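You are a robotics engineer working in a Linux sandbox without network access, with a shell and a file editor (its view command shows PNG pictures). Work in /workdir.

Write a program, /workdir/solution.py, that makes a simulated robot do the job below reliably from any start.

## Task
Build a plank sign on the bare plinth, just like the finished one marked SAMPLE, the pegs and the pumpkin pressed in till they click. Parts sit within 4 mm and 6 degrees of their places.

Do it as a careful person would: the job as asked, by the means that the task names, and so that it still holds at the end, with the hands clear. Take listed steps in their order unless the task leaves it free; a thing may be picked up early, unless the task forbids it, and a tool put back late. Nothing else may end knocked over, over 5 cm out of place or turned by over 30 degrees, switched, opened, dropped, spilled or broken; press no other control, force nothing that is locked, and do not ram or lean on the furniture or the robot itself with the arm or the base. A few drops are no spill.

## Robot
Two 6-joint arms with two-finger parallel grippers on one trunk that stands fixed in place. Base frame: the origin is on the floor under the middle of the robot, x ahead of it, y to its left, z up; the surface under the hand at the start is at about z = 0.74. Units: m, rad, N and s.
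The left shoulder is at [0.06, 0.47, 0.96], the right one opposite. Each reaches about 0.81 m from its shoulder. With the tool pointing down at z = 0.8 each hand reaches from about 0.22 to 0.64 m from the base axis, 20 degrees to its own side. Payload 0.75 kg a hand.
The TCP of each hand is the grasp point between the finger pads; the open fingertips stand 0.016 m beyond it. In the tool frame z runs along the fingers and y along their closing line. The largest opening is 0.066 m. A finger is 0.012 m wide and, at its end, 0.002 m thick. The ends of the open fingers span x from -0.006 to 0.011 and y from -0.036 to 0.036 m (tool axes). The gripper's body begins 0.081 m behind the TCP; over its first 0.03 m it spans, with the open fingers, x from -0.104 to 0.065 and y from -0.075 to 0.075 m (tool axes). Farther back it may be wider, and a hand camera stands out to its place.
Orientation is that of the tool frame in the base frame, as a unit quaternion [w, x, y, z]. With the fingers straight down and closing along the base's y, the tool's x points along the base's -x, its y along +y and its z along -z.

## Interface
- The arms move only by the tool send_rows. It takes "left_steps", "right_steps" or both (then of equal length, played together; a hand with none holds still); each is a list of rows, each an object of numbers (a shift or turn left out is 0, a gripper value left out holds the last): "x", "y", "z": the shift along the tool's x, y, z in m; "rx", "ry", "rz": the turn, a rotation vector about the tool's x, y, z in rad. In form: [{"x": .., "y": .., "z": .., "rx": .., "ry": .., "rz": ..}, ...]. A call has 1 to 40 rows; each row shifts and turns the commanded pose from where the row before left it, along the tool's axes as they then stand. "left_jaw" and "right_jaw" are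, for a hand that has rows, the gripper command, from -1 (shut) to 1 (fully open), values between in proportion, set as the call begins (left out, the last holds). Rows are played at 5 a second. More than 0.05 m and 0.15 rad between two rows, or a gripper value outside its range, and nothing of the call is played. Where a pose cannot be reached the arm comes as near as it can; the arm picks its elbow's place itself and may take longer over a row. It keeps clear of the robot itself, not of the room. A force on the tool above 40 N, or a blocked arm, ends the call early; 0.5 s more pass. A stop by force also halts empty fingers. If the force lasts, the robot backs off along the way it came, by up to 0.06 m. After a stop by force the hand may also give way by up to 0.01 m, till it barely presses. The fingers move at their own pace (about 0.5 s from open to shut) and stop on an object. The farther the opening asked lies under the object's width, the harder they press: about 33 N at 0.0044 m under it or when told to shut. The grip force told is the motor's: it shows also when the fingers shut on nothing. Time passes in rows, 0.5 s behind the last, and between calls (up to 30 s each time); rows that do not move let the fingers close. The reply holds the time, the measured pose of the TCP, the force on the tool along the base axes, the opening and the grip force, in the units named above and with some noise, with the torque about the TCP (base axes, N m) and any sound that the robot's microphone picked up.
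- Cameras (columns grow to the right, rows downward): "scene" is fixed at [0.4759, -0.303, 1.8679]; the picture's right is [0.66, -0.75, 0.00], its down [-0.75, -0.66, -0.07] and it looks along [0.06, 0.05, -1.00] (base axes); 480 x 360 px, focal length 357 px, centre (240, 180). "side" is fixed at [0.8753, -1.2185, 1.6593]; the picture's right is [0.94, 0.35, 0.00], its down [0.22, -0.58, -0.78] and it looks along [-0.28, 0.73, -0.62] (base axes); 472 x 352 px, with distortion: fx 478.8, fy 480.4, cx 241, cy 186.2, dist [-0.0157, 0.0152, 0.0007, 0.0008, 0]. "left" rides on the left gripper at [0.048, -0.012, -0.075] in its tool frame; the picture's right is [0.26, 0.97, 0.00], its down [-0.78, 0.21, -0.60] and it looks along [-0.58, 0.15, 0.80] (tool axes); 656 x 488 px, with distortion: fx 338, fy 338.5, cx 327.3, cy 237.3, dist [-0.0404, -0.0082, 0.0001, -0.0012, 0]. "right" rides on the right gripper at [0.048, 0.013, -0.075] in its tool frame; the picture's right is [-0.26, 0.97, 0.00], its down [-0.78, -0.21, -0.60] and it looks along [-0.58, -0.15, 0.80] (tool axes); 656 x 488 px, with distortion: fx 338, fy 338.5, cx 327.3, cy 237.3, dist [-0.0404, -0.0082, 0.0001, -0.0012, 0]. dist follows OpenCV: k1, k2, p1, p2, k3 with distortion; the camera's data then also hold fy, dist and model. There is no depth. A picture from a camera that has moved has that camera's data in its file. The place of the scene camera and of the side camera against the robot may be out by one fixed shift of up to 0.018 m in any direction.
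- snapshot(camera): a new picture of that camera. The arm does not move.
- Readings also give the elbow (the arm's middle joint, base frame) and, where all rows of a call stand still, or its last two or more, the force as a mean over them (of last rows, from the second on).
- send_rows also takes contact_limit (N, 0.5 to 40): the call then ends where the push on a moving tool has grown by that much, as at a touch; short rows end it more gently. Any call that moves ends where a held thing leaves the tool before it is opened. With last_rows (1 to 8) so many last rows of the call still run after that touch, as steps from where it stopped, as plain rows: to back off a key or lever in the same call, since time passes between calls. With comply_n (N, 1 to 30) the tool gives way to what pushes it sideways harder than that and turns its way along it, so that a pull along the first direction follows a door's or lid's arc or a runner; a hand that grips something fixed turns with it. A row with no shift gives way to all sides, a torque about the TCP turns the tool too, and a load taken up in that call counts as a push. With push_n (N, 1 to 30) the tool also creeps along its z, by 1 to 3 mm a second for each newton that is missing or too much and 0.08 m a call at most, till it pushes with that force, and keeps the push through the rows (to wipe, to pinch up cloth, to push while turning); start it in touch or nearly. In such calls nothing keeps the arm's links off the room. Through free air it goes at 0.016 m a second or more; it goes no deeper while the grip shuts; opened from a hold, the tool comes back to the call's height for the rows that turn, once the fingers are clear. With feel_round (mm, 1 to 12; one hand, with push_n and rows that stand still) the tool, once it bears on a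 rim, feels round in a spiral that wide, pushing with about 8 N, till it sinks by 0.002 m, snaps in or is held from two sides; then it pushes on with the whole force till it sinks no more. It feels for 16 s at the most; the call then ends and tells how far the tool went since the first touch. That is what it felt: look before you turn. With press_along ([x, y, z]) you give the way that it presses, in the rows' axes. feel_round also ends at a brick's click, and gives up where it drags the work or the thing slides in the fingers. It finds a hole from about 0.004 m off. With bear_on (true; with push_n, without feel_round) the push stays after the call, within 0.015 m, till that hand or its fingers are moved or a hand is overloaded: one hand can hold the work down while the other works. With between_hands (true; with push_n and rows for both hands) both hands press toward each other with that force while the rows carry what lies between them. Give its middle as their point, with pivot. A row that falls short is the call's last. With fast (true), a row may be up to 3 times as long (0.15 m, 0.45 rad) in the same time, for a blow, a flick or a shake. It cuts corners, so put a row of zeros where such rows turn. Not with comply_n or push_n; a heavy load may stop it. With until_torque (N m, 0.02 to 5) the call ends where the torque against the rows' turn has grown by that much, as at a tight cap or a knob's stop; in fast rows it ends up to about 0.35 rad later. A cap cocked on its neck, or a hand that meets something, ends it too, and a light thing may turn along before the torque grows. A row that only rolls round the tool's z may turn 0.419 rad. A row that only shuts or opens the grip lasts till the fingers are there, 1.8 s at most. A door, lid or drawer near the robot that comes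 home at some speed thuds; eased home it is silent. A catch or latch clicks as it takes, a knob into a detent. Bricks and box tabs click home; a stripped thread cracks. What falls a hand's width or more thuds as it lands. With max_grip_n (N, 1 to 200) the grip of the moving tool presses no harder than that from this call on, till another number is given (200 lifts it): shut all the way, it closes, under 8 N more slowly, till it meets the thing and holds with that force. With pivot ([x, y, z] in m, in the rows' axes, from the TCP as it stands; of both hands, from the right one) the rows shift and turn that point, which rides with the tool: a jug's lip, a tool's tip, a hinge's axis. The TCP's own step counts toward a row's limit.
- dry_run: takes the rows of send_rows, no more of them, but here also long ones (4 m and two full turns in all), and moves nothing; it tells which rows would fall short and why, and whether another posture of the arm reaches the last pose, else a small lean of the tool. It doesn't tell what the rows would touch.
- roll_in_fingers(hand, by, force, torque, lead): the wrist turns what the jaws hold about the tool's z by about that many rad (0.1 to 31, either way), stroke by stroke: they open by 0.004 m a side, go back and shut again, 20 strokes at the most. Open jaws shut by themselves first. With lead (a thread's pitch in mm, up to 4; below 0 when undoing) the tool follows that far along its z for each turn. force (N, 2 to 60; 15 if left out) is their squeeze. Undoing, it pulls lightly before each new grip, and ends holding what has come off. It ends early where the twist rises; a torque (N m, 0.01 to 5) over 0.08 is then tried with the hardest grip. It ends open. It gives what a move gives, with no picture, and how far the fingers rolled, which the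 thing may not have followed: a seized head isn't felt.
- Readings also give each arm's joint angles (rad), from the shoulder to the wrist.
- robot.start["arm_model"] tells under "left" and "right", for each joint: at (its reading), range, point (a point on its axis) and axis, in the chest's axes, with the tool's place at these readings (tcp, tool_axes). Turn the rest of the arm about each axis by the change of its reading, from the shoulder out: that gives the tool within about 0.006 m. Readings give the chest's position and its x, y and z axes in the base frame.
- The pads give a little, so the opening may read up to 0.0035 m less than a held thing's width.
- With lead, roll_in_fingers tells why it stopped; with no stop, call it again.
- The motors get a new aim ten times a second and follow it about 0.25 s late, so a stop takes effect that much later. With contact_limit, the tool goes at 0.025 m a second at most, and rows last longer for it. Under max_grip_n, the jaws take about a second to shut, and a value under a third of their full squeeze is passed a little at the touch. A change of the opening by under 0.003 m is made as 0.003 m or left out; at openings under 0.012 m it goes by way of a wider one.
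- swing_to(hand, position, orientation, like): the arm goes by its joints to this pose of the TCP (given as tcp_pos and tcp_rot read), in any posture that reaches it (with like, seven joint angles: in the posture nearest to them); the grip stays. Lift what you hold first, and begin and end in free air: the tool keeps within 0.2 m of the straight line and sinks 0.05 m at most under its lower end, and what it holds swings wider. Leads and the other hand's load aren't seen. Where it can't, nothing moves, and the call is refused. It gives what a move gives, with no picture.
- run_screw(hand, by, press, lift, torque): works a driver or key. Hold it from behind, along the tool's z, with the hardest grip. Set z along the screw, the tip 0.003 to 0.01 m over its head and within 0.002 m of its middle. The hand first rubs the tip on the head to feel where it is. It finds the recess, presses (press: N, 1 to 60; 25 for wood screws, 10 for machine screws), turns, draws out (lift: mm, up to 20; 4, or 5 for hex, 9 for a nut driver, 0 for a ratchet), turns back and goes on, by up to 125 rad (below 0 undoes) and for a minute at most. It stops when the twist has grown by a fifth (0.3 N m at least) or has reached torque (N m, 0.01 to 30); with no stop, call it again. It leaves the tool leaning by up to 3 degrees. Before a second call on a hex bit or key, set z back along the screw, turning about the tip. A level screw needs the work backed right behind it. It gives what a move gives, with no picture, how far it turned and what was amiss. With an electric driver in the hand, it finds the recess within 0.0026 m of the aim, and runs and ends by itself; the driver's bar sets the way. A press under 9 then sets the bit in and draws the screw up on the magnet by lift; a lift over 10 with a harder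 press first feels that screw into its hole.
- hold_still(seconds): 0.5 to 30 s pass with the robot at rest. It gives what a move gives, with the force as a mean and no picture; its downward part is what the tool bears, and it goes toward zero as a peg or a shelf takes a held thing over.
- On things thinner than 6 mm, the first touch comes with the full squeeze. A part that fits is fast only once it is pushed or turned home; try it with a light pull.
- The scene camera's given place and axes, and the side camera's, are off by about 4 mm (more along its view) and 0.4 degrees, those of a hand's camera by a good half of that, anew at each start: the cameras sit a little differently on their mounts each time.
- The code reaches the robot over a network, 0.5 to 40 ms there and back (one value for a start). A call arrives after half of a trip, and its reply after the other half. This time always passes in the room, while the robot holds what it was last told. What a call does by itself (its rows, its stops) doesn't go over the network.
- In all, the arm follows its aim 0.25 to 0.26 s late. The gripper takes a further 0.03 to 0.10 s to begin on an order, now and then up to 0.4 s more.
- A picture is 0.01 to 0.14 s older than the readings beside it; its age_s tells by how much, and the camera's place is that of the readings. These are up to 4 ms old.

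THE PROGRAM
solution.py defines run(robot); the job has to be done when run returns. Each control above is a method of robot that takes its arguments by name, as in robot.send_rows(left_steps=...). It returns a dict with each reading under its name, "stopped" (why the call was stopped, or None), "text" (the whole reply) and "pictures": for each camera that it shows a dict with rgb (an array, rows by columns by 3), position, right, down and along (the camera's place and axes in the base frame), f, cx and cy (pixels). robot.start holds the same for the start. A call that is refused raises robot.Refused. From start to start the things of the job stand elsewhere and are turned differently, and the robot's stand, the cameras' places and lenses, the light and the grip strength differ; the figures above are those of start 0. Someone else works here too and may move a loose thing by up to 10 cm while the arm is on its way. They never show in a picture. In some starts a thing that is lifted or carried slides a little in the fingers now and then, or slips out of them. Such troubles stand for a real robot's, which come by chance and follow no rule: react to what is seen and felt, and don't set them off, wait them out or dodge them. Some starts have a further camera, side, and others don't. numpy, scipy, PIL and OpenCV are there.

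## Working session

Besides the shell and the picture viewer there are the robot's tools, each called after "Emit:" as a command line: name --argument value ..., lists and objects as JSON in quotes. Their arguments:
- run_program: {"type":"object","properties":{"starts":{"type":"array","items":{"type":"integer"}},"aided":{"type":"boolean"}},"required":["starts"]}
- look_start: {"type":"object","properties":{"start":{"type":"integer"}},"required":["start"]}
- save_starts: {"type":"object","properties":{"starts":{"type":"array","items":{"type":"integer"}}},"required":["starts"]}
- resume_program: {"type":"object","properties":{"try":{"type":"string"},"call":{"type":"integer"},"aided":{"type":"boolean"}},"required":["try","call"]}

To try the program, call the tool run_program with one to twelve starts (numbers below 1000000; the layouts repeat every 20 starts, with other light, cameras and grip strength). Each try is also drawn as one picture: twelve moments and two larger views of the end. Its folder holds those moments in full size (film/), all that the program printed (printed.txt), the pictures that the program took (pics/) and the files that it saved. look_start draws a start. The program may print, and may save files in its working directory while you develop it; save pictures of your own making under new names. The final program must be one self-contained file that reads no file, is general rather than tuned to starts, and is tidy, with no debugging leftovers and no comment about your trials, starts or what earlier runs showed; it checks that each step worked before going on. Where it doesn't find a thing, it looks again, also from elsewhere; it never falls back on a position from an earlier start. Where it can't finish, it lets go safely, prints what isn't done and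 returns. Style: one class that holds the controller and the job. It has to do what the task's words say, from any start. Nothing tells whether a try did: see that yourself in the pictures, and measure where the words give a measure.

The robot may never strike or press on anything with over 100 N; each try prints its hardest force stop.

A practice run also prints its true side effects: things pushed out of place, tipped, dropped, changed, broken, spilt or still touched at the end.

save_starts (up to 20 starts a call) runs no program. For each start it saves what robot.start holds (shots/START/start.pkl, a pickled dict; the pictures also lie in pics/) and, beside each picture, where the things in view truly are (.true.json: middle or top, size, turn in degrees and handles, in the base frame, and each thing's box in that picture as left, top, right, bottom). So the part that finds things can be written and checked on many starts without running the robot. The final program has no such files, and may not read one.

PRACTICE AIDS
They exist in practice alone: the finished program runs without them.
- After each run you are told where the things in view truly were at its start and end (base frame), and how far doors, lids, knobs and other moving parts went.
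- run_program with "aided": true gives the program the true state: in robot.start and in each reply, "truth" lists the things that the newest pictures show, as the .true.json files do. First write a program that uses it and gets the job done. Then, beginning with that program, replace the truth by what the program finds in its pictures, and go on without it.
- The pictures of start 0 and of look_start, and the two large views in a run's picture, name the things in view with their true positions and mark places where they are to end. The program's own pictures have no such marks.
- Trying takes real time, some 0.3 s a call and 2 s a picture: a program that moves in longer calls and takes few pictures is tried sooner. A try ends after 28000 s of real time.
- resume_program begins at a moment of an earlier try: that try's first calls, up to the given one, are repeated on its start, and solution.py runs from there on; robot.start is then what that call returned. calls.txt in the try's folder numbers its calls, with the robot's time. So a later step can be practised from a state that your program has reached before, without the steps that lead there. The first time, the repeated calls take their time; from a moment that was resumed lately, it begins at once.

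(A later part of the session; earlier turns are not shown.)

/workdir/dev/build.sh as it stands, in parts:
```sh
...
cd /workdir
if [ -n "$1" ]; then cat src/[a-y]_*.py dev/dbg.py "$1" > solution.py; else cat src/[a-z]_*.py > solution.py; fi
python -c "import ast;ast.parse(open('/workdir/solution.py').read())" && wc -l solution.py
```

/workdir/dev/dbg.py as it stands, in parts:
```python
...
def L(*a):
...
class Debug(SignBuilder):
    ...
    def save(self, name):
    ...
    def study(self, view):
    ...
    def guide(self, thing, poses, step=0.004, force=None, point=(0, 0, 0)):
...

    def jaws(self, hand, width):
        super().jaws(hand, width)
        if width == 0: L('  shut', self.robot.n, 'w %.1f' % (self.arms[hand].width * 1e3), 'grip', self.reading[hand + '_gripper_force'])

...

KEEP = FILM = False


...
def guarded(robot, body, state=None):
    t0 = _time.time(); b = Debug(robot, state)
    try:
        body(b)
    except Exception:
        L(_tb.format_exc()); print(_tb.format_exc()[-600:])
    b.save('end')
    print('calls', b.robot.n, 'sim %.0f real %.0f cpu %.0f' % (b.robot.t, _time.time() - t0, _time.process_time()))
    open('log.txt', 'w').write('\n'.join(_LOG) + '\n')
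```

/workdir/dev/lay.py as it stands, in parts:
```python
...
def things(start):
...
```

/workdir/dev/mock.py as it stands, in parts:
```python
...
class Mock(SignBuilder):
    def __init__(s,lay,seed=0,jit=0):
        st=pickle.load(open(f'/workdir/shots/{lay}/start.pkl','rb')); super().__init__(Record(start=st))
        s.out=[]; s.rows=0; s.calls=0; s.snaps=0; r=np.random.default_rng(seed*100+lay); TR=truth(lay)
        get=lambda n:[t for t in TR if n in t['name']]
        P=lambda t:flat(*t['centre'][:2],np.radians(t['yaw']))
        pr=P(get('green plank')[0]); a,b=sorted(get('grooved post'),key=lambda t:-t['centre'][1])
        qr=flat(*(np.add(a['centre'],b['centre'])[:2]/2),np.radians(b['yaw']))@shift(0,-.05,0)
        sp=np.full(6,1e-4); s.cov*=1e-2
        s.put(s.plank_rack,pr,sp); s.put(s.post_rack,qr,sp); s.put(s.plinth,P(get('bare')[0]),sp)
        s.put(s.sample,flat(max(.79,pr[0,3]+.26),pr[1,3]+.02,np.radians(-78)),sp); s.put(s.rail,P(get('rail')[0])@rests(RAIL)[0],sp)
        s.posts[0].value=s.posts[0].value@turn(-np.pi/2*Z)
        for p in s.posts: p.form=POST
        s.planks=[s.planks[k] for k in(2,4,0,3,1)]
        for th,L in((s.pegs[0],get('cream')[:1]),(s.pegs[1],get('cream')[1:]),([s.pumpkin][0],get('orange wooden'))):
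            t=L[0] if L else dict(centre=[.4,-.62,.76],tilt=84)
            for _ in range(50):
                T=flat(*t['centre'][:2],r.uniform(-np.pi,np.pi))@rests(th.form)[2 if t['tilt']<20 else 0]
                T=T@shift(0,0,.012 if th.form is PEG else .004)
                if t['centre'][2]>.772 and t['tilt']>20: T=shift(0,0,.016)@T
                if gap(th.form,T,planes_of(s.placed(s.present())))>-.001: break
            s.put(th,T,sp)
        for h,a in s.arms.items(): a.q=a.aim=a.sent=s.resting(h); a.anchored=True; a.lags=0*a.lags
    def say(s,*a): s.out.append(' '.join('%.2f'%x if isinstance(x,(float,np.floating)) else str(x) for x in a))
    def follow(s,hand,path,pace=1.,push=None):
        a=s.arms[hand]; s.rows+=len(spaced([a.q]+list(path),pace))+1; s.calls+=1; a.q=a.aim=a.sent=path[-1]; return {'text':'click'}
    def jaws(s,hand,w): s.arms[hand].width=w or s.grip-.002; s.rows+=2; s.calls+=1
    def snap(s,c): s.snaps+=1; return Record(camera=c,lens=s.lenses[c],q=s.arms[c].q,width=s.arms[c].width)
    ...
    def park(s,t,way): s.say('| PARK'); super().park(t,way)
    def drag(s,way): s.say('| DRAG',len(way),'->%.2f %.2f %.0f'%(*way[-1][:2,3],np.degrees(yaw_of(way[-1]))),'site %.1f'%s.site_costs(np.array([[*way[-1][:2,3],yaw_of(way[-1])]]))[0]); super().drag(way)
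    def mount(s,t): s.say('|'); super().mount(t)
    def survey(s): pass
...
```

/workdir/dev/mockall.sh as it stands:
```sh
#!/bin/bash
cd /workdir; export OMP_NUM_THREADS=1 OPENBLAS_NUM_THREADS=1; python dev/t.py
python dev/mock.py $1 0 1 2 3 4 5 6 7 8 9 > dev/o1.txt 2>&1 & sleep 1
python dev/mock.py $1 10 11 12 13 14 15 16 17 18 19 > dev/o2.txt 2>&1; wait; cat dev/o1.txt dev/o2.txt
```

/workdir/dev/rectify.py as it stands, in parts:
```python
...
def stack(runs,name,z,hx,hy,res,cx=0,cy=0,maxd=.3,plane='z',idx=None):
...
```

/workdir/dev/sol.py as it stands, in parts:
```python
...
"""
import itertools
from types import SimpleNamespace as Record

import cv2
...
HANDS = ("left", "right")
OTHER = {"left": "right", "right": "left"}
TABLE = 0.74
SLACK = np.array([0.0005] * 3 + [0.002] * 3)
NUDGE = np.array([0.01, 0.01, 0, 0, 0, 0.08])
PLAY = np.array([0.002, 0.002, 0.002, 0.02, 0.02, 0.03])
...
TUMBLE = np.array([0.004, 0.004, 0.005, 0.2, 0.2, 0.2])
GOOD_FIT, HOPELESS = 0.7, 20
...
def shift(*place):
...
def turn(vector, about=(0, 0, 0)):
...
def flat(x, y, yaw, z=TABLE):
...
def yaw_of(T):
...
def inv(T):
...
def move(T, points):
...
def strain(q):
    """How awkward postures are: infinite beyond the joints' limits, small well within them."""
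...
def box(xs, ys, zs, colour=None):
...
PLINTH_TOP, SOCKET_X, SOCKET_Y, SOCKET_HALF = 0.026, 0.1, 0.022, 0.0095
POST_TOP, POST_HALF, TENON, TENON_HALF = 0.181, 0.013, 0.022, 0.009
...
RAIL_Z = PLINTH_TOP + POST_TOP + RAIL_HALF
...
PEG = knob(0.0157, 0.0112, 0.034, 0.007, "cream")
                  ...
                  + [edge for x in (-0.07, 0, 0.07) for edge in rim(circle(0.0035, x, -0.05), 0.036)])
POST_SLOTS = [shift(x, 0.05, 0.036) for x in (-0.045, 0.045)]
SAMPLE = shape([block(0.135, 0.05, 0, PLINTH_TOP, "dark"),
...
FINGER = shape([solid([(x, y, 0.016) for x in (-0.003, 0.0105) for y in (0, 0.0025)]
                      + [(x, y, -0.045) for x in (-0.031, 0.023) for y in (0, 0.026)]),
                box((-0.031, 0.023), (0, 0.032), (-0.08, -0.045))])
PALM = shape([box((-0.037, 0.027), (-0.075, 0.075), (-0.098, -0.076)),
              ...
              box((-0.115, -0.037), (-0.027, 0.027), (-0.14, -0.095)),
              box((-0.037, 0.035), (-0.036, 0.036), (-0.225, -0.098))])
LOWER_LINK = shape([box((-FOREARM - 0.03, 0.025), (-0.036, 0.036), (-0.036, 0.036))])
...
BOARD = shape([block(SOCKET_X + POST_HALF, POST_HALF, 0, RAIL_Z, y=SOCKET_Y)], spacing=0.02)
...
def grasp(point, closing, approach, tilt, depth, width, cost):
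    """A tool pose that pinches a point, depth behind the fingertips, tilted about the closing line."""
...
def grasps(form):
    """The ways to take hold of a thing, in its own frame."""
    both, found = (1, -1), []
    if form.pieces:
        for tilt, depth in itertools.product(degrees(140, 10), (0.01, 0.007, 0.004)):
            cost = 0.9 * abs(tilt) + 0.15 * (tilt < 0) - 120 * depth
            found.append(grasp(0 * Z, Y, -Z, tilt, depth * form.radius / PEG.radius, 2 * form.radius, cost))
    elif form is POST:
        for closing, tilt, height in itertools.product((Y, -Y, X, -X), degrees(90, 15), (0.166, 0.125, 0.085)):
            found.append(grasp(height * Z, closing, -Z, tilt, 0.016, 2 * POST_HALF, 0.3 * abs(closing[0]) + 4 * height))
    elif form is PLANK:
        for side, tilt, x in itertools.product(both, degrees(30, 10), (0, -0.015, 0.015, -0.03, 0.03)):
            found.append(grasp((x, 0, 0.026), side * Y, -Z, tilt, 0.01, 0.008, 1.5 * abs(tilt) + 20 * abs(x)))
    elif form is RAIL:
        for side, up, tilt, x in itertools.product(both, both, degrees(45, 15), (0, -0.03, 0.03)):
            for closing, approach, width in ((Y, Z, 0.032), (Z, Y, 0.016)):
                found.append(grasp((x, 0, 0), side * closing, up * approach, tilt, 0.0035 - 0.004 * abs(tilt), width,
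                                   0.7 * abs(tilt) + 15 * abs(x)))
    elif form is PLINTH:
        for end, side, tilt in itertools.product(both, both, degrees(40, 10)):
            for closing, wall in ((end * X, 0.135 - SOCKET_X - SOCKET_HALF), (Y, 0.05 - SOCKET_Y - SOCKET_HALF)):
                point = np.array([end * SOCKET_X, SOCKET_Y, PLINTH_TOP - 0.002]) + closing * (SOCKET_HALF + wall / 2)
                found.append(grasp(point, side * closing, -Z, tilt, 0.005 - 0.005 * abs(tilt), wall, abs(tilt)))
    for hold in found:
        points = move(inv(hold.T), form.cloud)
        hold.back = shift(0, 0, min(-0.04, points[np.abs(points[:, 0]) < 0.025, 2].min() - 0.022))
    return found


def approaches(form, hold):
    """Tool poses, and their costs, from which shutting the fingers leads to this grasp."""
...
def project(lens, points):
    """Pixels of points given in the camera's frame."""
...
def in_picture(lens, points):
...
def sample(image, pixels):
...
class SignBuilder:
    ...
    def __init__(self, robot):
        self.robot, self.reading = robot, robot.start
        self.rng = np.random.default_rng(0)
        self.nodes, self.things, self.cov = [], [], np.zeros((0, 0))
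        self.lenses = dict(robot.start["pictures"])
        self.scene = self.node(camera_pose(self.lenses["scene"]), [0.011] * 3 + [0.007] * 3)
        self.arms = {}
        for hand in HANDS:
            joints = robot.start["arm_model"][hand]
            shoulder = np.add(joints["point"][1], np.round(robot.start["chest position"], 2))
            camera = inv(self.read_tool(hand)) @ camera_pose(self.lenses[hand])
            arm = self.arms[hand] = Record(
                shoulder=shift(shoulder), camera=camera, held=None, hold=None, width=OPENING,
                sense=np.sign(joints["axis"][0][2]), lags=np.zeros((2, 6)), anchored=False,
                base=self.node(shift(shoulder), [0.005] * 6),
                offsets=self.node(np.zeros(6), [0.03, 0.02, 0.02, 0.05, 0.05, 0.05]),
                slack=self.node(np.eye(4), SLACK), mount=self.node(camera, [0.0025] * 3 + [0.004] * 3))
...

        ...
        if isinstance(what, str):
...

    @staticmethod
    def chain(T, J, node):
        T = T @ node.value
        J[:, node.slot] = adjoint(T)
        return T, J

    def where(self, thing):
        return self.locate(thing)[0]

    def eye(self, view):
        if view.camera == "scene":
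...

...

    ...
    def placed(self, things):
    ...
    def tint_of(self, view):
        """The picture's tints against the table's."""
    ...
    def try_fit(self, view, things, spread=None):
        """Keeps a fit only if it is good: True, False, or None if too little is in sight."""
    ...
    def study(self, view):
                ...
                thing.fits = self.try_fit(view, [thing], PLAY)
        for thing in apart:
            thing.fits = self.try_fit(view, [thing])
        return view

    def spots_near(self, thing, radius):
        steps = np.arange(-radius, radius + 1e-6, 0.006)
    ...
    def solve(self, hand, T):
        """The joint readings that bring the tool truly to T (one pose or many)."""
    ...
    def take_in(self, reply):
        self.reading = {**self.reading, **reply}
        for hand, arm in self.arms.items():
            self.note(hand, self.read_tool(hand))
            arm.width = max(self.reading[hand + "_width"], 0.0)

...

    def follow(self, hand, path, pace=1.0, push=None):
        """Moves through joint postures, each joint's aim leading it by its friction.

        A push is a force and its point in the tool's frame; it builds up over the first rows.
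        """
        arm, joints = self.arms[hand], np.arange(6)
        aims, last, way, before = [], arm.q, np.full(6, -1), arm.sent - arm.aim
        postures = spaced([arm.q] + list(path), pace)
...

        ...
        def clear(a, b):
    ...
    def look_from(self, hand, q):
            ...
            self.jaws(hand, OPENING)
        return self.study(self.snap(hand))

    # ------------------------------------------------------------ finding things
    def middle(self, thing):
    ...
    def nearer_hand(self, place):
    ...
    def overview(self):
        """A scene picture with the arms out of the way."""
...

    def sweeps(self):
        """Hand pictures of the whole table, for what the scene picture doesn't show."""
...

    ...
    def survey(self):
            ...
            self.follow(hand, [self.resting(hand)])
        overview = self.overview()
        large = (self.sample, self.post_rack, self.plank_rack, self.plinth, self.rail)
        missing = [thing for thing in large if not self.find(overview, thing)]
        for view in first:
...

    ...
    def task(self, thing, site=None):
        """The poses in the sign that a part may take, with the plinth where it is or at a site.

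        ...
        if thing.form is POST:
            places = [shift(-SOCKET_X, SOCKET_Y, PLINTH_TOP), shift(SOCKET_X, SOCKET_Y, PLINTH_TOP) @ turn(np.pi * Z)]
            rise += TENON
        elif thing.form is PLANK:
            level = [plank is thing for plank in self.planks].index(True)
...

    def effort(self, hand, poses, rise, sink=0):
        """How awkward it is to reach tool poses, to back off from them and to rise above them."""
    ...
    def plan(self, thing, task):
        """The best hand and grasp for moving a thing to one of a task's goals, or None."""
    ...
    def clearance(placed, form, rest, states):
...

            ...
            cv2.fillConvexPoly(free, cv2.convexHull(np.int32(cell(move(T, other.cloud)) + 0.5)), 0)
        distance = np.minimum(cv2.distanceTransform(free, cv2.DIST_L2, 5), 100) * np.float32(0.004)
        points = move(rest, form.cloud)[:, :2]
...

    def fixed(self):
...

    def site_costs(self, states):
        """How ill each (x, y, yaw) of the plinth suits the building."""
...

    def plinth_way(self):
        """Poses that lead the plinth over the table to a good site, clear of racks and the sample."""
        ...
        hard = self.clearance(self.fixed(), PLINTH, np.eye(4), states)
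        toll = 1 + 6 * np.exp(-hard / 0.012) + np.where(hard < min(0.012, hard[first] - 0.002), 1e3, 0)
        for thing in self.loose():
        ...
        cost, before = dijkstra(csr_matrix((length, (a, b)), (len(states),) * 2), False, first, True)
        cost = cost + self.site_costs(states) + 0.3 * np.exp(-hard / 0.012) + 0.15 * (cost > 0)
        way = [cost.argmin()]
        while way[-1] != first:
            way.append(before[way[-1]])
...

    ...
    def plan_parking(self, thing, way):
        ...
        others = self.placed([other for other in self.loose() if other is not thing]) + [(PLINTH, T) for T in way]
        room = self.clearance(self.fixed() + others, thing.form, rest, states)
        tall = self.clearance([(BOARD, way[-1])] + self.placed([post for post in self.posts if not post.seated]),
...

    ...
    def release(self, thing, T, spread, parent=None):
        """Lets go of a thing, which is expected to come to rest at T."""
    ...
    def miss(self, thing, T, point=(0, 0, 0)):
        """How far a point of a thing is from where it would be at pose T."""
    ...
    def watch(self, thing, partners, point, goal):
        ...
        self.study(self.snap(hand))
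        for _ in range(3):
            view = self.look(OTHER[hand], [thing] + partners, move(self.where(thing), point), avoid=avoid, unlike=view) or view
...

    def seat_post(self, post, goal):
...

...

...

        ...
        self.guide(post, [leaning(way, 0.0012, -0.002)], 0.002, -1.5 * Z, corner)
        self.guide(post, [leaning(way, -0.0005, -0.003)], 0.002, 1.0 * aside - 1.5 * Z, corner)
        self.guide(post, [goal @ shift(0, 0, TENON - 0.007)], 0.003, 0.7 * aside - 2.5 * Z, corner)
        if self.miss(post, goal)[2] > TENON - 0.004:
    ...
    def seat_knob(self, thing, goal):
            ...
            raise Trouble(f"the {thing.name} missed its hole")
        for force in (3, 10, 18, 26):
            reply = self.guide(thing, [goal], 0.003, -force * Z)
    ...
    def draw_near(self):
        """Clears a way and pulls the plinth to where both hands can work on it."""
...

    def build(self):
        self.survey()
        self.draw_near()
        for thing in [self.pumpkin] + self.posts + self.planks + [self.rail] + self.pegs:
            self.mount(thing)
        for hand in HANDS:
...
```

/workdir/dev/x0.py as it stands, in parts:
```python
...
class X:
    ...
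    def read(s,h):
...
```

View /workdir/dev/a.png

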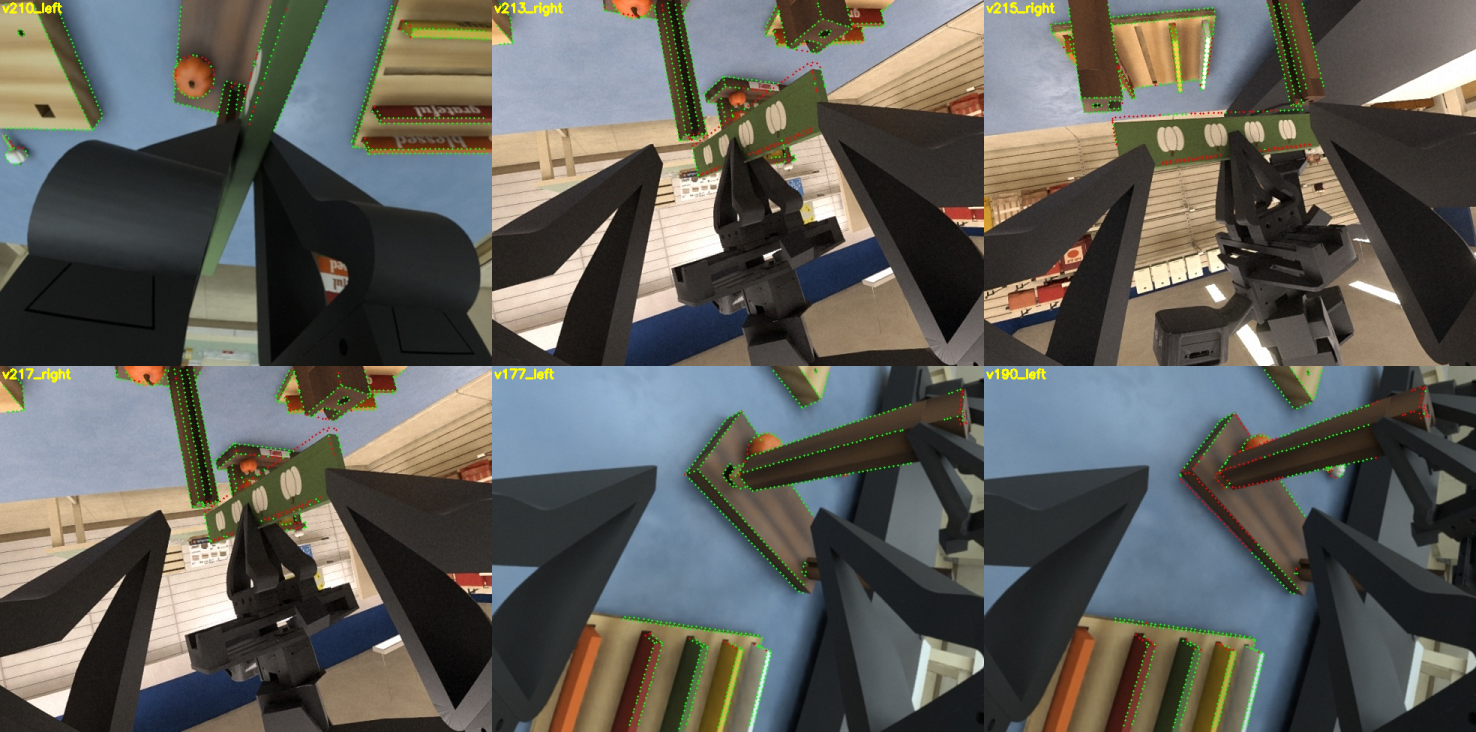

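```bash
cd /workdir
cat > dev/ed.py <<'E'
import os; os.chdir('/workdir')
import glob
def path(p): return p if '/' in p else glob.glob(f'src/{p}_*.py')[0]
def sub(p,a,b):
    p=path(p); s=open(p).read(); assert a in s,(p,a); assert s.count(a)==1,(p,a,'many'); open(p,'w').write(s.replace(a,b))
def cut(p,a,z,b):
    "replace from the start of a up to the start of z (or the end) by b"
    p=path(p); s=open(p).read(); i=s.index(a); j=s.index(z,i+1) if z else len(s); open(p,'w').write(s[:i]+b+s[j:])
E
cd dev; python - <<'E'
from ed import *
sub('b','''for y in (0, 0.026)]),
                box((-0.031, 0.023), (0, 0.032), (-0.08, -0.045))])''','''for y in (0, 0.029)]),
                box((-0.031, 0.023), (0, 0.035), (-0.08, -0.045))], spacing=0.005)''')
sub('b','''(-0.225, -0.098))])''','''(-0.225, -0.098))], spacing=0.01)''')
sub('b','''            found.append(grasp(0 * Z, Y, -Z, tilt, depth * form.radius / PEG.radius, 2 * form.radius, cost))
''','''            for slant in (0, -0.4, 0.4, -0.8, 0.8) if abs(tilt) < 1.5 and depth == 0.007 else (0,):
                _, closing, axis = turn(slant * X)[:3, :3].T
                found.append(grasp(0 * Z, closing, -axis, tilt, depth * form.radius / PEG.radius, 2 * form.radius,
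                                   cost + 5 * abs(slant)))
''')
sub('e','''        for thing in apart:
            thing.fits = self.try_fit(view, [thing])
''','''        for thing in apart:
            thing.fits = None if thing.parent == view.camera else self.try_fit(view, [thing])
            if thing.fits is False and thing.parent in HANDS:
                thing.fits = self.try_fit(view, [thing], TUMBLE * (1, 1, 1, 0.3, 0.3, 0.3))
''')
sub('d','''        self.arms = {}
''','''        self.arms, self.sounds, self.table = {}, [], None
''')
sub('f','''        self.reading = {**self.reading, **reply}
''','''        self.reading = {**self.reading, **reply}
        self.sounds += re.findall("[a-z]+", str(reply.get("heard", "")))
''')
sub('a','import itertools\n','import itertools\nimport re\n')
sub('g','''        overview = self.overview()
        large''','''        overview = self.overview()
        self.table = self.table_top(overview)
        large''')
sub('g','''    def sweeps(self):''','''    def table_top(self, view):
        """A map of the table, as far as a picture shows it."""
        cells = np.stack(np.meshgrid(np.arange(MAP_SIZE[1]), np.arange(MAP_SIZE[0])), -1)
        points = move(inv(self.eye(view)[0]), np.dstack([cells * CELL + MAP_CORNER, np.full(MAP_SIZE, TABLE)]))
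        plain = np.linalg.norm(sample(self.tint_of(view), project(view.lens, points)), axis=2) < 0.2
        plain = cv2.erode(np.uint8(plain & in_picture(view.lens, points)), np.ones((3, 3)))
        _, labels, stats, _ = cv2.connectedComponentsWithStats(plain)
        outline = cv2.convexHull(np.int32(cells[labels == 1 + stats[1:, cv2.CC_STAT_AREA].argmax()]))
        return cv2.fillConvexPoly(np.zeros(MAP_SIZE, np.uint8), outline, 1)

    def sweeps(self):''')
sub('a','TABLE = 0.74\n','TABLE = 0.74\nCELL, MAP_CORNER, MAP_SIZE = 0.004, (0, -0.8), (400, 260)\n')
cut('h','''    @staticmethod
    def clearance''','''        distance = np.minimum''','''    @staticmethod
    def clearance(placed, form, rest, states, table=1):
        """How far a thing that rests at each (x, y, yaw) is, seen from above, from all that is placed."""
        def cell(points):
            return (points[..., :2] - MAP_CORNER) / CELL

        free = np.ones(MAP_SIZE, np.uint8) * table
        for other, T in placed:
            cv2.fillConvexPoly(free, cv2.convexHull(np.int32(cell(move(T, other.cloud)) + 0.5)), 0)
''')
sub('h','np.float32(0.004)','np.float32(CELL)')
sub('h','self.clearance(self.fixed() + others, thing.form, rest, states)','self.clearance(self.fixed() + others, thing.form, rest, states, self.table)')
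cut('h','''    def site_costs(self''','''    def plinth_way''','''    def ease(self, things, places, sites):
        """What it takes, obstacles apart, to bring each of some like parts to each place at each site."""
        chance = np.full((len(things), len(places), len(sites)), 1e-30)
        starts = np.array([self.where(thing) for thing in things])[:, None]
        for hand, hold in itertools.product(HANDS, grasps(things[0].form)):
            ways, costs = approaches(things[0].form, hold)
            takes = (hold.cost + costs + self.effort(hand, starts @ ways, 0.04)).min(1)
            if takes.min() < 4:
                gives = 1.7 * strain(self.solve(hand, sites @ (np.array(places) @ hold.T)[:, None]))
                chance += np.exp(-(takes[:, None, None] + gives) / 0.3)
        return -0.3 * np.log(chance)

    def site_costs(self, states):
        """How ill each (x, y, yaw) of the plinth suits the building."""
        sites = np.array([flat(*state) for state in states])
        posts = self.ease(self.posts, [shift(0, 0, 0.03) @ T for T in SOCKETS], sites)
        planks = self.ease(self.planks, [shift(0, SOCKET_Y, RAIL_Z + 0.012)], sites)
        beside = self.clearance(self.placed(self.planks + self.posts), BOARD, np.eye(4), states)
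        posts = np.minimum(posts[0, 0] + posts[1, 1], posts[0, 1] + posts[1, 0])
        return 0.4 * (posts + planks.sum((0, 1)) / 2 + np.exp((0.085 - beside) / 0.02))

''')
sub('h','''        cost = cost + self.site_costs(states) + 0.3 * np.exp(-hard / 0.012) + 0.15 * (cost > 0)
        way = [cost.argmin()]
''','''        ends = np.flatnonzero((cost < 5) & (states[:, 0] < 0.52) & (np.abs(states[:, 1]) < 0.25) & (index.ravel() % 2 == 0))
        ends = np.r_[first, ends]
        cost = cost[ends] + self.site_costs(states[ends]) + 0.3 * np.exp(-hard[ends] / 0.012) + 0.25 * (ends != first)
        way = [ends[cost.argmin()]]
''')
sub('h','min(0.012, hard[first] - 0.002)','min(0.009, hard[first] - 0.002)')
sub('h','''            places = [shift(-SOCKET_X, SOCKET_Y, PLINTH_TOP), shift(SOCKET_X, SOCKET_Y, PLINTH_TOP) @ turn(np.pi * Z)]
            rise += TENON
''','''            places, rise = [SOCKETS[[post is thing for post in self.posts].index(True)]], rise + TENON
''')
sub('b','''POST_SLOTS = ''','''SOCKETS = [shift(-SOCKET_X, SOCKET_Y, PLINTH_TOP), shift(SOCKET_X, SOCKET_Y, PLINTH_TOP) @ turn(np.pi * Z)]
POST_SLOTS = ''')
sub('j','''    def build(self):
        self.survey()
        self.draw_near()
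        for thing in [self.pumpkin] + self.posts + self.planks + [self.rail] + self.pegs:
''','''    def order_posts(self):
        """Gives each post the socket that suits it; the posts, the one that goes farther first."""
        def cost(posts):
            self.posts = posts
            plans = [self.plan(post, self.task(post)) for post in posts]
            return sum(plan.cost if plan else HOPELESS for plan in plans)

        self.posts = min(self.posts[:], self.posts[::-1], key=cost)
        shoulder = self.arms[self.nearer_hand(self.middle(self.post_rack))].shoulder
        return sorted(self.posts, key=lambda post: -np.linalg.norm((self.task(post).goals[0] - shoulder)[:3, 3]))

    def build(self):
        self.survey()
        self.draw_near()
        for thing in [self.pumpkin] + self.order_posts() + self.planks + [self.rail] + self.pegs:
''')
I='i'
sub(I,'''        self.study(self.snap(hand))
        for _ in range(3):''','''        for _ in range(3):''')
sub(I,"1.0 * aside - 1.5 * Z","0.4 * aside - 1.5 * Z"); sub(I,"0.7 * aside - 2.5 * Z","0.2 * aside - 2 * Z")
cut(I,"        for force in (3, 10, 18, 26):",None,'''        self.sounds.clear()
        for force in (3, 12, 16, 20, 23):
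            self.guide(thing, [goal], 0.003, -force * Z)
            if "snap" in self.sounds:
                break
        self.guide(thing, [shift(0, 0, min(0, self.miss(thing, goal)[2])) @ goal], 0.003, -5 * Z)
        self.release(thing, goal, (0.0005, 0.0005, 0.003, 0.02, 0.02, 0.02), self.plinth)
''')
sub('dev/mock.py',"a.q=a.aim=a.sent=path[-1]; return {'text':'click'}","a.q=a.aim=a.sent=path[-1]; s.sounds.append('snap')")
sub('dev/mock.py',"        for h,a in s.arms.items(): a.q","        s.table=np.zeros(MAP_SIZE,np.uint8); s.table[50:345,48:235]=1\n        for h,a in s.arms.items(): a.q")
sub('dev/mock.py',""",'site %.1f'%s.site_costs(np.array([[*way[-1][:2,3],yaw_of(way[-1])]]))[0])""",")")
sub('dev/dbg.py',"    def jaws(self, hand, width):","""    def follow(self, hand, path, pace=1.0, push=None):
        a = self.arms[hand]; q0, lead0 = a.q, a.sent - a.q
        r = super().follow(hand, path, pace, push)
        if push is None: STATS.append((hand == 'left', len(path), *q0, *(path[-1] - q0), *(a.q - q0), *lead0, *(a.sent - a.q)))
        return r

    def jaws(self, hand, width):""")
sub('dev/dbg.py',"KEEP = FILM = False","KEEP = FILM = False\nSTATS = []")
sub('dev/dbg.py',"    b.save('end')","    b.save('end'); np.save('stats.npy', np.array(STATS))")
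sub('dev/dbg.py',"L(_tb.format_exc()); print(_tb.format_exc()[-600:])","L(_tb.format_exc()); print(_tb.format_exc().split('\\n')[-2][:200])")
E
cd ..; sed -i 's/print(lay,res,\(.*\),flush=True)/print(lay,res,\1 if res!="ok" or os.environ.get("V") else " ".join(o for o in b.out if "|" in o and len(o)>1),flush=True)/' dev/mock.py; tail -2 dev/mock.py; dev/mockall.sh 0
```

```text
        except Trouble as e: res='FAIL '+str(e)+' @'+'>'.join(f.name for f in traceback.extract_tb(e.__traceback__)[2:] if 'sol.py' in f.filename)
        print(lay,res,'cpu %.0f sim %.0f snaps %d'%(time.time()-t0,b.rows*.2+b.calls*.5,b.snaps),' '.join(b.out).replace('   ',' ') if res!="ok" or os.environ.get("V") else " ".join(o for o in b.out if "|" in o and len(o)>1),flush=True)
0 ok cpu 68 sim 454 snaps 40 | PARK | PARK | DRAG 20 ->0.35 -0.03 152
1 FAIL the pumpkin can't be moved to a better place @mount>park cpu 26 sim 71 snaps 5 | PARK rail l c1.9 t0 | DRAG 17 ->0.34 0.00 -1 plih r c0.0 t20 | DRAG 5 ->0.34 0.00 -1 plih l c0.0 t0 | | PARK
2 ok cpu 60 sim 504 snaps 42 | PARK | PARK | PARK | DRAG 20 ->0.35 0.05 32
3 FAIL the rail can't be moved to a better place @draw_near>park cpu 9 sim 53 snaps 2 | PARK pumn r c1.8 t70 | PARK pegg l c1.4 t70 cl20 | PARK
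4 ok cpu 53 sim 450 snaps 39 | PARK | DRAG 20 ->0.28 0.03 -84
5 FAIL the rail can't be moved to a better place @mount>park cpu 45 sim 325 snaps 27 | DRAG 13 ->0.28 0.05 96 plih l c0.0 t10 | pumn r c1.1 t30 cl-10 | post r c1.0 t45 | post r c0.8 t45 | plak l c0.3 t0 | plak l c1.5 t0 SKEW8 | plak l c0.2 t0 | plak l c0.6 t0 | plak l c0.2 t0 | | PARK
6 ok cpu 68 sim 478 snaps 40 | PARK | DRAG 25 ->0.28 0.04 90 | PARK
7 FAIL the pumpkin can't be moved to a better place @mount>park cpu 7 sim 46 snaps 3 | PARK rail r c2.4 t0 | DRAG 9 ->0.35 0.03 0 plih l c0.0 t0 | | PARK
8 FAIL the peg can't be moved to a better place @mount>park cpu 47 sim 411 snaps 33 | PARK rail l c1.8 t15 | DRAG 17 ->0.34 0.02 0 plih l c0.0 t20 | DRAG 5 ->0.34 0.00 0 plih l c0.0 t0 | pumn r c0.2 t50 | post r c0.9 t45 | post r c0.9 t0 | plak l c0.5 t0 | plak l c0.9 t10 | plak l c0.6 t0 | plak l c0.6 t0 | plak l c0.6 t0 | rail l c0.4 t15 | | PARK
9 ok cpu 56 sim 480 snaps 40 | PARK | DRAG 24 ->0.36 -0.03 -14 | PARK
10 FAIL no hand can set the pumpkin in @mount cpu 28 sim 106 snaps 7 | PARK pumn r c1.4 t60 | DRAG 30 ->0.27 0.05 90 plih r c0.0 t10 | DRAG 6 ->0.27 0.02 93 plih l c0.0 t0 | | PARK pumn r c0.8 t60 | PARK pumn r c0.8 t60
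11 ok cpu 78 sim 529 snaps 41 | PARK | DRAG 15 ->0.28 0.04 87 | PARK | PARK
12 FAIL no hand can set the plank in @mount cpu 21 sim 235 snaps 19 | PARK pegg r c0.5 t50 | PARK rail r c2.4 t15 | DRAG 13 ->0.51 -0.21 158 plih r c0.0 t20 | pumn r c1.0 t60 | post r c0.7 t30 | post r c0.6 t0 | plak r c2.4 t30 |
13 ok cpu 56 sim 493 snaps 40 | PARK | PARK | DRAG 20 ->0.29 0.03 78
14 ok cpu 59 sim 492 snaps 39 | PARK | DRAG 19 ->0.35 -0.01 -2
15 ok cpu 45 sim 466 snaps 39 | PARK | DRAG 18 ->0.33 -0.15 -49
16 FAIL the peg can't be moved to a better place @mount>park cpu 50 sim 412 snaps 35 | DRAG 16 ->0.31 0.05 92 plih l c0.0 t10 | | PARK pumn r c3.9 t120 pumn r c1.3 t40 cl10 | post r c1.1 t75 | post r c0.7 t0 | plak l c1.0 t0 SKEW4 | plak l c3.6 t0 SKEW32 | plak l c0.2 t0 | plak l c2.1 t0 SKEW16 | plak l c0.4 t0 | rail l c1.2 t30 | pegg r c0.9 t100 | | PARK
17 ok cpu 59 sim 539 snaps 40 | PARK | DRAG 18 ->0.35 -0.01 -1 | PARK
18 FAIL the pumpkin can't be moved to a better place @mount>park cpu 10 sim 21 snaps 2 | DRAG 11 ->0.30 -0.02 -77 plih r c0.0 t10 | | PARK
19 ok cpu 57 sim 433 snaps 39 | PARK | DRAG 16 ->0.34 0.07 -180
```

```bash
cd /workdir; ls; ls dev src; wc -l src/*.py; cat dev/build.sh; cat src/a_geometry.py
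```

```text
dev
pics
runs
shots
solution.py
src
start0
dev:
a.png
an1.py
an2.py
b.png
ba.py
ba_004_start0.pkl
ba_006_start7.pkl
ba_006_start8.pkl
build.sh
c.png
ck.py
col.py
dbg.py
e1.py
e2.py
e3.py
e4.py
e5.py
ed.py
fit0.py
fit_004_start0.pkl
fit_006_start7.pkl
fit_006_start8.pkl
kin.py
lag.py
lay.py
m.py
mock.py
mockall.sh
mont.py
o1.txt
o2.txt
plat.py
r2.py
rectify.py
sol.py
stiff.py
t.py
t1.py
t2.py
t3.py
t4.py
v0.py
x0.py
x1.py
x2.py
x3.py

src:
a_geometry.py
b_shapes.py
c_pictures.py
d_state.py
e_seeing.py
f_moving.py
g_survey.py
h_planning.py
i_handling.py
j_job.py
  194 src/a_geometry.py
  238 src/b_shapes.py
  155 src/c_pictures.py
  145 src/d_state.py
  281 src/e_seeing.py
  246 src/f_moving.py
  150 src/g_survey.py
  198 src/h_planning.py
  213 src/i_handling.py
   49 src/j_job.py
 1869 total
#!/bin/bash
# build.sh [experiment.py] -> solution.py (debug build); without argument the final build
cd /workdir
if [ -n "$1" ]; then cat src/[a-y]_*.py dev/dbg.py "$1" > solution.py; else cat src/[a-z]_*.py > solution.py; fi
python -c "import ast;ast.parse(open('/workdir/solution.py').read())" && wc -l solution.py
"""Builds the plank sign on the bare plinth with two soft arms and their cameras.

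A Kalman filter holds the poses of all things and the errors of arms and cameras;
every picture updates it by fitting the things' edges. A small planner picks grasps,
viewpoints and paths from that estimate, and each step is checked before the next.
"""
import itertools
import re
from types import SimpleNamespace as Record

import cv2
import numpy as np
from scipy.optimize import linear_sum_assignment
from scipy.sparse import csr_matrix
from scipy.sparse.csgraph import dijkstra
from scipy.spatial import ConvexHull
from scipy.spatial.transform import Rotation

X, Y, Z = np.eye(3)
HANDS = ("left", "right")
OTHER = {"left": "right", "right": "left"}
TABLE = 0.74
CELL, MAP_CORNER, MAP_SIZE = 0.004, (0, -0.8), (400, 260)
SLACK = np.array([0.0005] * 3 + [0.002] * 3)
NUDGE = np.array([0.01, 0.01, 0, 0, 0, 0.08])
PLAY = np.array([0.002, 0.002, 0.002, 0.02, 0.02, 0.03])
SLIP = np.array([0.003, 0.0003, 0.003, 0.005, 0.06, 0.005])
TUMBLE = np.array([0.004, 0.004, 0.005, 0.2, 0.2, 0.2])
GOOD_FIT, HOPELESS = 0.7, 20


class Trouble(Exception):
    """A step didn't work."""


def among(thing, things):
    return any(thing is other for other in things)


# ---------------------------------------------------------------- rigid motions

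def unit(v):
    v = np.asarray(v, float)
    return v / np.maximum(np.linalg.norm(v, axis=-1, keepdims=True), 1e-12)


def wrap(angle):
    return (angle + np.pi) % (2 * np.pi) - np.pi


def pose(axes=None, place=(0, 0, 0)):
    T = np.eye(4)
    T[:3, 3] = place
    if axes is not None:
        T[:3, :3] = axes
    return T


def shift(*place):
    return pose(None, np.ravel(place))


def turn(vector, about=(0, 0, 0)):
    R = cv2.Rodrigues(np.asarray(vector, float))[0]
    return pose(R, about - R @ about)


def flat(x, y, yaw, z=TABLE):
    return shift(x, y, z) @ turn(yaw * Z)


def yaw_of(T):
    return np.arctan2(T[1, 0], T[0, 0])


def inv(T):
    return pose(T[:3, :3].T, -T[:3, :3].T @ T[:3, 3])


def move(T, points):
    return np.asarray(points) @ T[:3, :3].T + T[:3, 3]


def twist(v):
    return shift(v[:3]) @ turn(v[3:])


def untwist(T):
    return np.r_[T[:3, 3], Rotation.from_matrix(T[:3, :3]).as_rotvec()]


def between(A, B, part):
    return A @ twist(untwist(inv(A) @ B) * part)


def swing(a, b):
    """The shortest turn, as a rotation vector, from direction a to direction b."""
    axis = np.cross(a, b)
    return unit(axis) * np.arctan2(np.linalg.norm(axis), a @ b)


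def adjoint(T):
    R, (x, y, z) = T[:3, :3], T[:3, 3]
    A = np.zeros((6, 6))
    A[:3, :3] = A[3:, 3:] = R
    A[:3, 3:] = np.array([[0, -z, y], [z, 0, -x], [-y, x, 0]]) @ R
    return A


# ---------------------------------------------------------------- arm kinematics

UPPER_ARM, CRANK, FOREARM, WRIST = np.hypot(0.3, 0.06), np.arctan2(0.06, 0.3), 0.3, 0.1997
FLANGE = turn(np.pi / 2 * Y) @ shift(0, 0, WRIST)
LOWEST = np.array([-2.6, -1.5, 0.42, -2.9, 0.3, -2.95])
HIGHEST = np.array([2.6, 1.15, 2.7, 2.9, 2.0, 2.95])
STIFFNESS = np.array([60, 265, 227, 20, 37, 10])


def links(q):
    """The frames behind each joint, and the tool's, from the shoulder."""
    waist = turn(q[0] * Z)
    upper = waist @ turn((q[1] + CRANK) * Y)
    fore = upper @ shift(0, 0, UPPER_ARM) @ turn((q[2] - CRANK - np.pi / 2) * Y)
    roll = fore @ shift(FOREARM, 0, 0) @ turn(q[3] * X)
    pitch = roll @ turn(q[4] * Y)
    spin = pitch @ turn(q[5] * X)
    return np.array([waist, upper, fore, roll, pitch, spin, spin @ FLANGE])


def screws(frames):
    """The twist about the origin that each joint makes, one column a joint."""
    axes = frames[np.arange(6), :3, [2, 1, 1, 0, 1, 0]]
    return np.vstack([np.cross(frames[:6, :3, 3], axes).T, axes.T])


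def angles(T):
    """Joint angles, elbow up, for tool poses from the shoulder; the arm straight if too far."""
    x, y, z = np.moveaxis(T[..., :3, 3] - T[..., :3, 2] * WRIST, -1, 0)
    cosine = (x * x + y * y + z * z - UPPER_ARM ** 2 - FOREARM ** 2) / (2 * UPPER_ARM * FOREARM)
    bend, waist = np.arccos(np.clip(cosine, -1, 1)), np.arctan2(y, x)
    lean = np.arctan2(np.hypot(x, y), z) - np.arctan2(FOREARM * np.sin(bend), UPPER_ARM + FOREARM * np.cos(bend))
    c, s, up, out = np.cos(waist), np.sin(waist), np.cos(lean + bend), np.sin(lean + bend)
    fore = np.stack([c * out, s * out, up, -s, c, 0 * c, -c * up, -s * up, out], -1)
    M = fore.reshape(fore.shape[:-1] + (3, 3)) @ T[..., :3, :3]
    return np.stack([waist, lean - CRANK, bend + CRANK, np.arctan2(M[..., 1, 2], -M[..., 2, 2]),
                     np.arccos(np.clip(M[..., 0, 2], -1, 1)), np.arctan2(M[..., 0, 1], -M[..., 0, 0])], -1)


def strain(q):
    """How awkward postures are: infinite beyond the joints' limits, small well within them."""
    room = np.minimum(q - LOWEST, HIGHEST - q)
    return np.where((room > 0).all(-1), np.exp(-np.maximum(room, 0) / 0.17) @ (1, 1, 2, 1, 1, 1), np.inf)


def friction(q):
    """How far a joint's aim has to lead it: row 0 going backward, row 1 going forward."""
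    elbow = UPPER_ARM * np.sin(q[1] + CRANK)
    load = 22 * elbow + 4.1 * np.sin(q[1] + q[2])
    return np.array([[-1, -16 - 3 * load, -16, -4, -2, -3], [2, 14 - 2 * load, 0, 4, 4, 3]]) / 1000


def pointing(place, heading, tilt=0.0, roll=0.0):
    """A tool pose with the fingers down, then tilted toward the heading, then rolled."""
    return shift(place) @ turn(heading * Z) @ turn((np.pi - tilt) * Y) @ turn(roll * Z)


def spaced(path, pace):
    """The postures after the first, filled in so that each is one row from the one before."""
    found = []
    for a, b in zip(path, path[1:]):
        count = 1
        while True:
            steps = [a + (b - a) * k / count for k in range(count + 1)]
            tools = np.array([links(q)[6] for q in steps])
            shifts = np.linalg.norm(np.diff(tools[:, :3, 3], axis=0), axis=1)
            turns = np.linalg.norm(np.diff(tools[:, :3, :3], axis=0), axis=(1, 2)) / np.sqrt(2)
            excess = max(shifts.max() / 0.04, turns.max() / 0.12, np.abs(b - a).max() / count / 0.15) / pace
            if excess <= 1:
                break
            count = max(count + 1, int(count * excess))
        found += steps[1:]
    return found


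def fewest_joints(J, error):
    """A joint step that mends a small error; each joint used adds some scatter of its own."""
    best = np.inf, None
    for used in itertools.product((0, 1), repeat=6):
        A = J * used
        step = np.linalg.solve(A.T @ A + 1e-5 * np.eye(6), A.T @ error)
        cost = np.sum((A @ step - error) ** 2) + 0.0012 ** 2 * np.sum(A ** 2) + 0.002 * step @ step
        if any(used) and cost < best[0]:
            best = cost, step
    return best[1]
```

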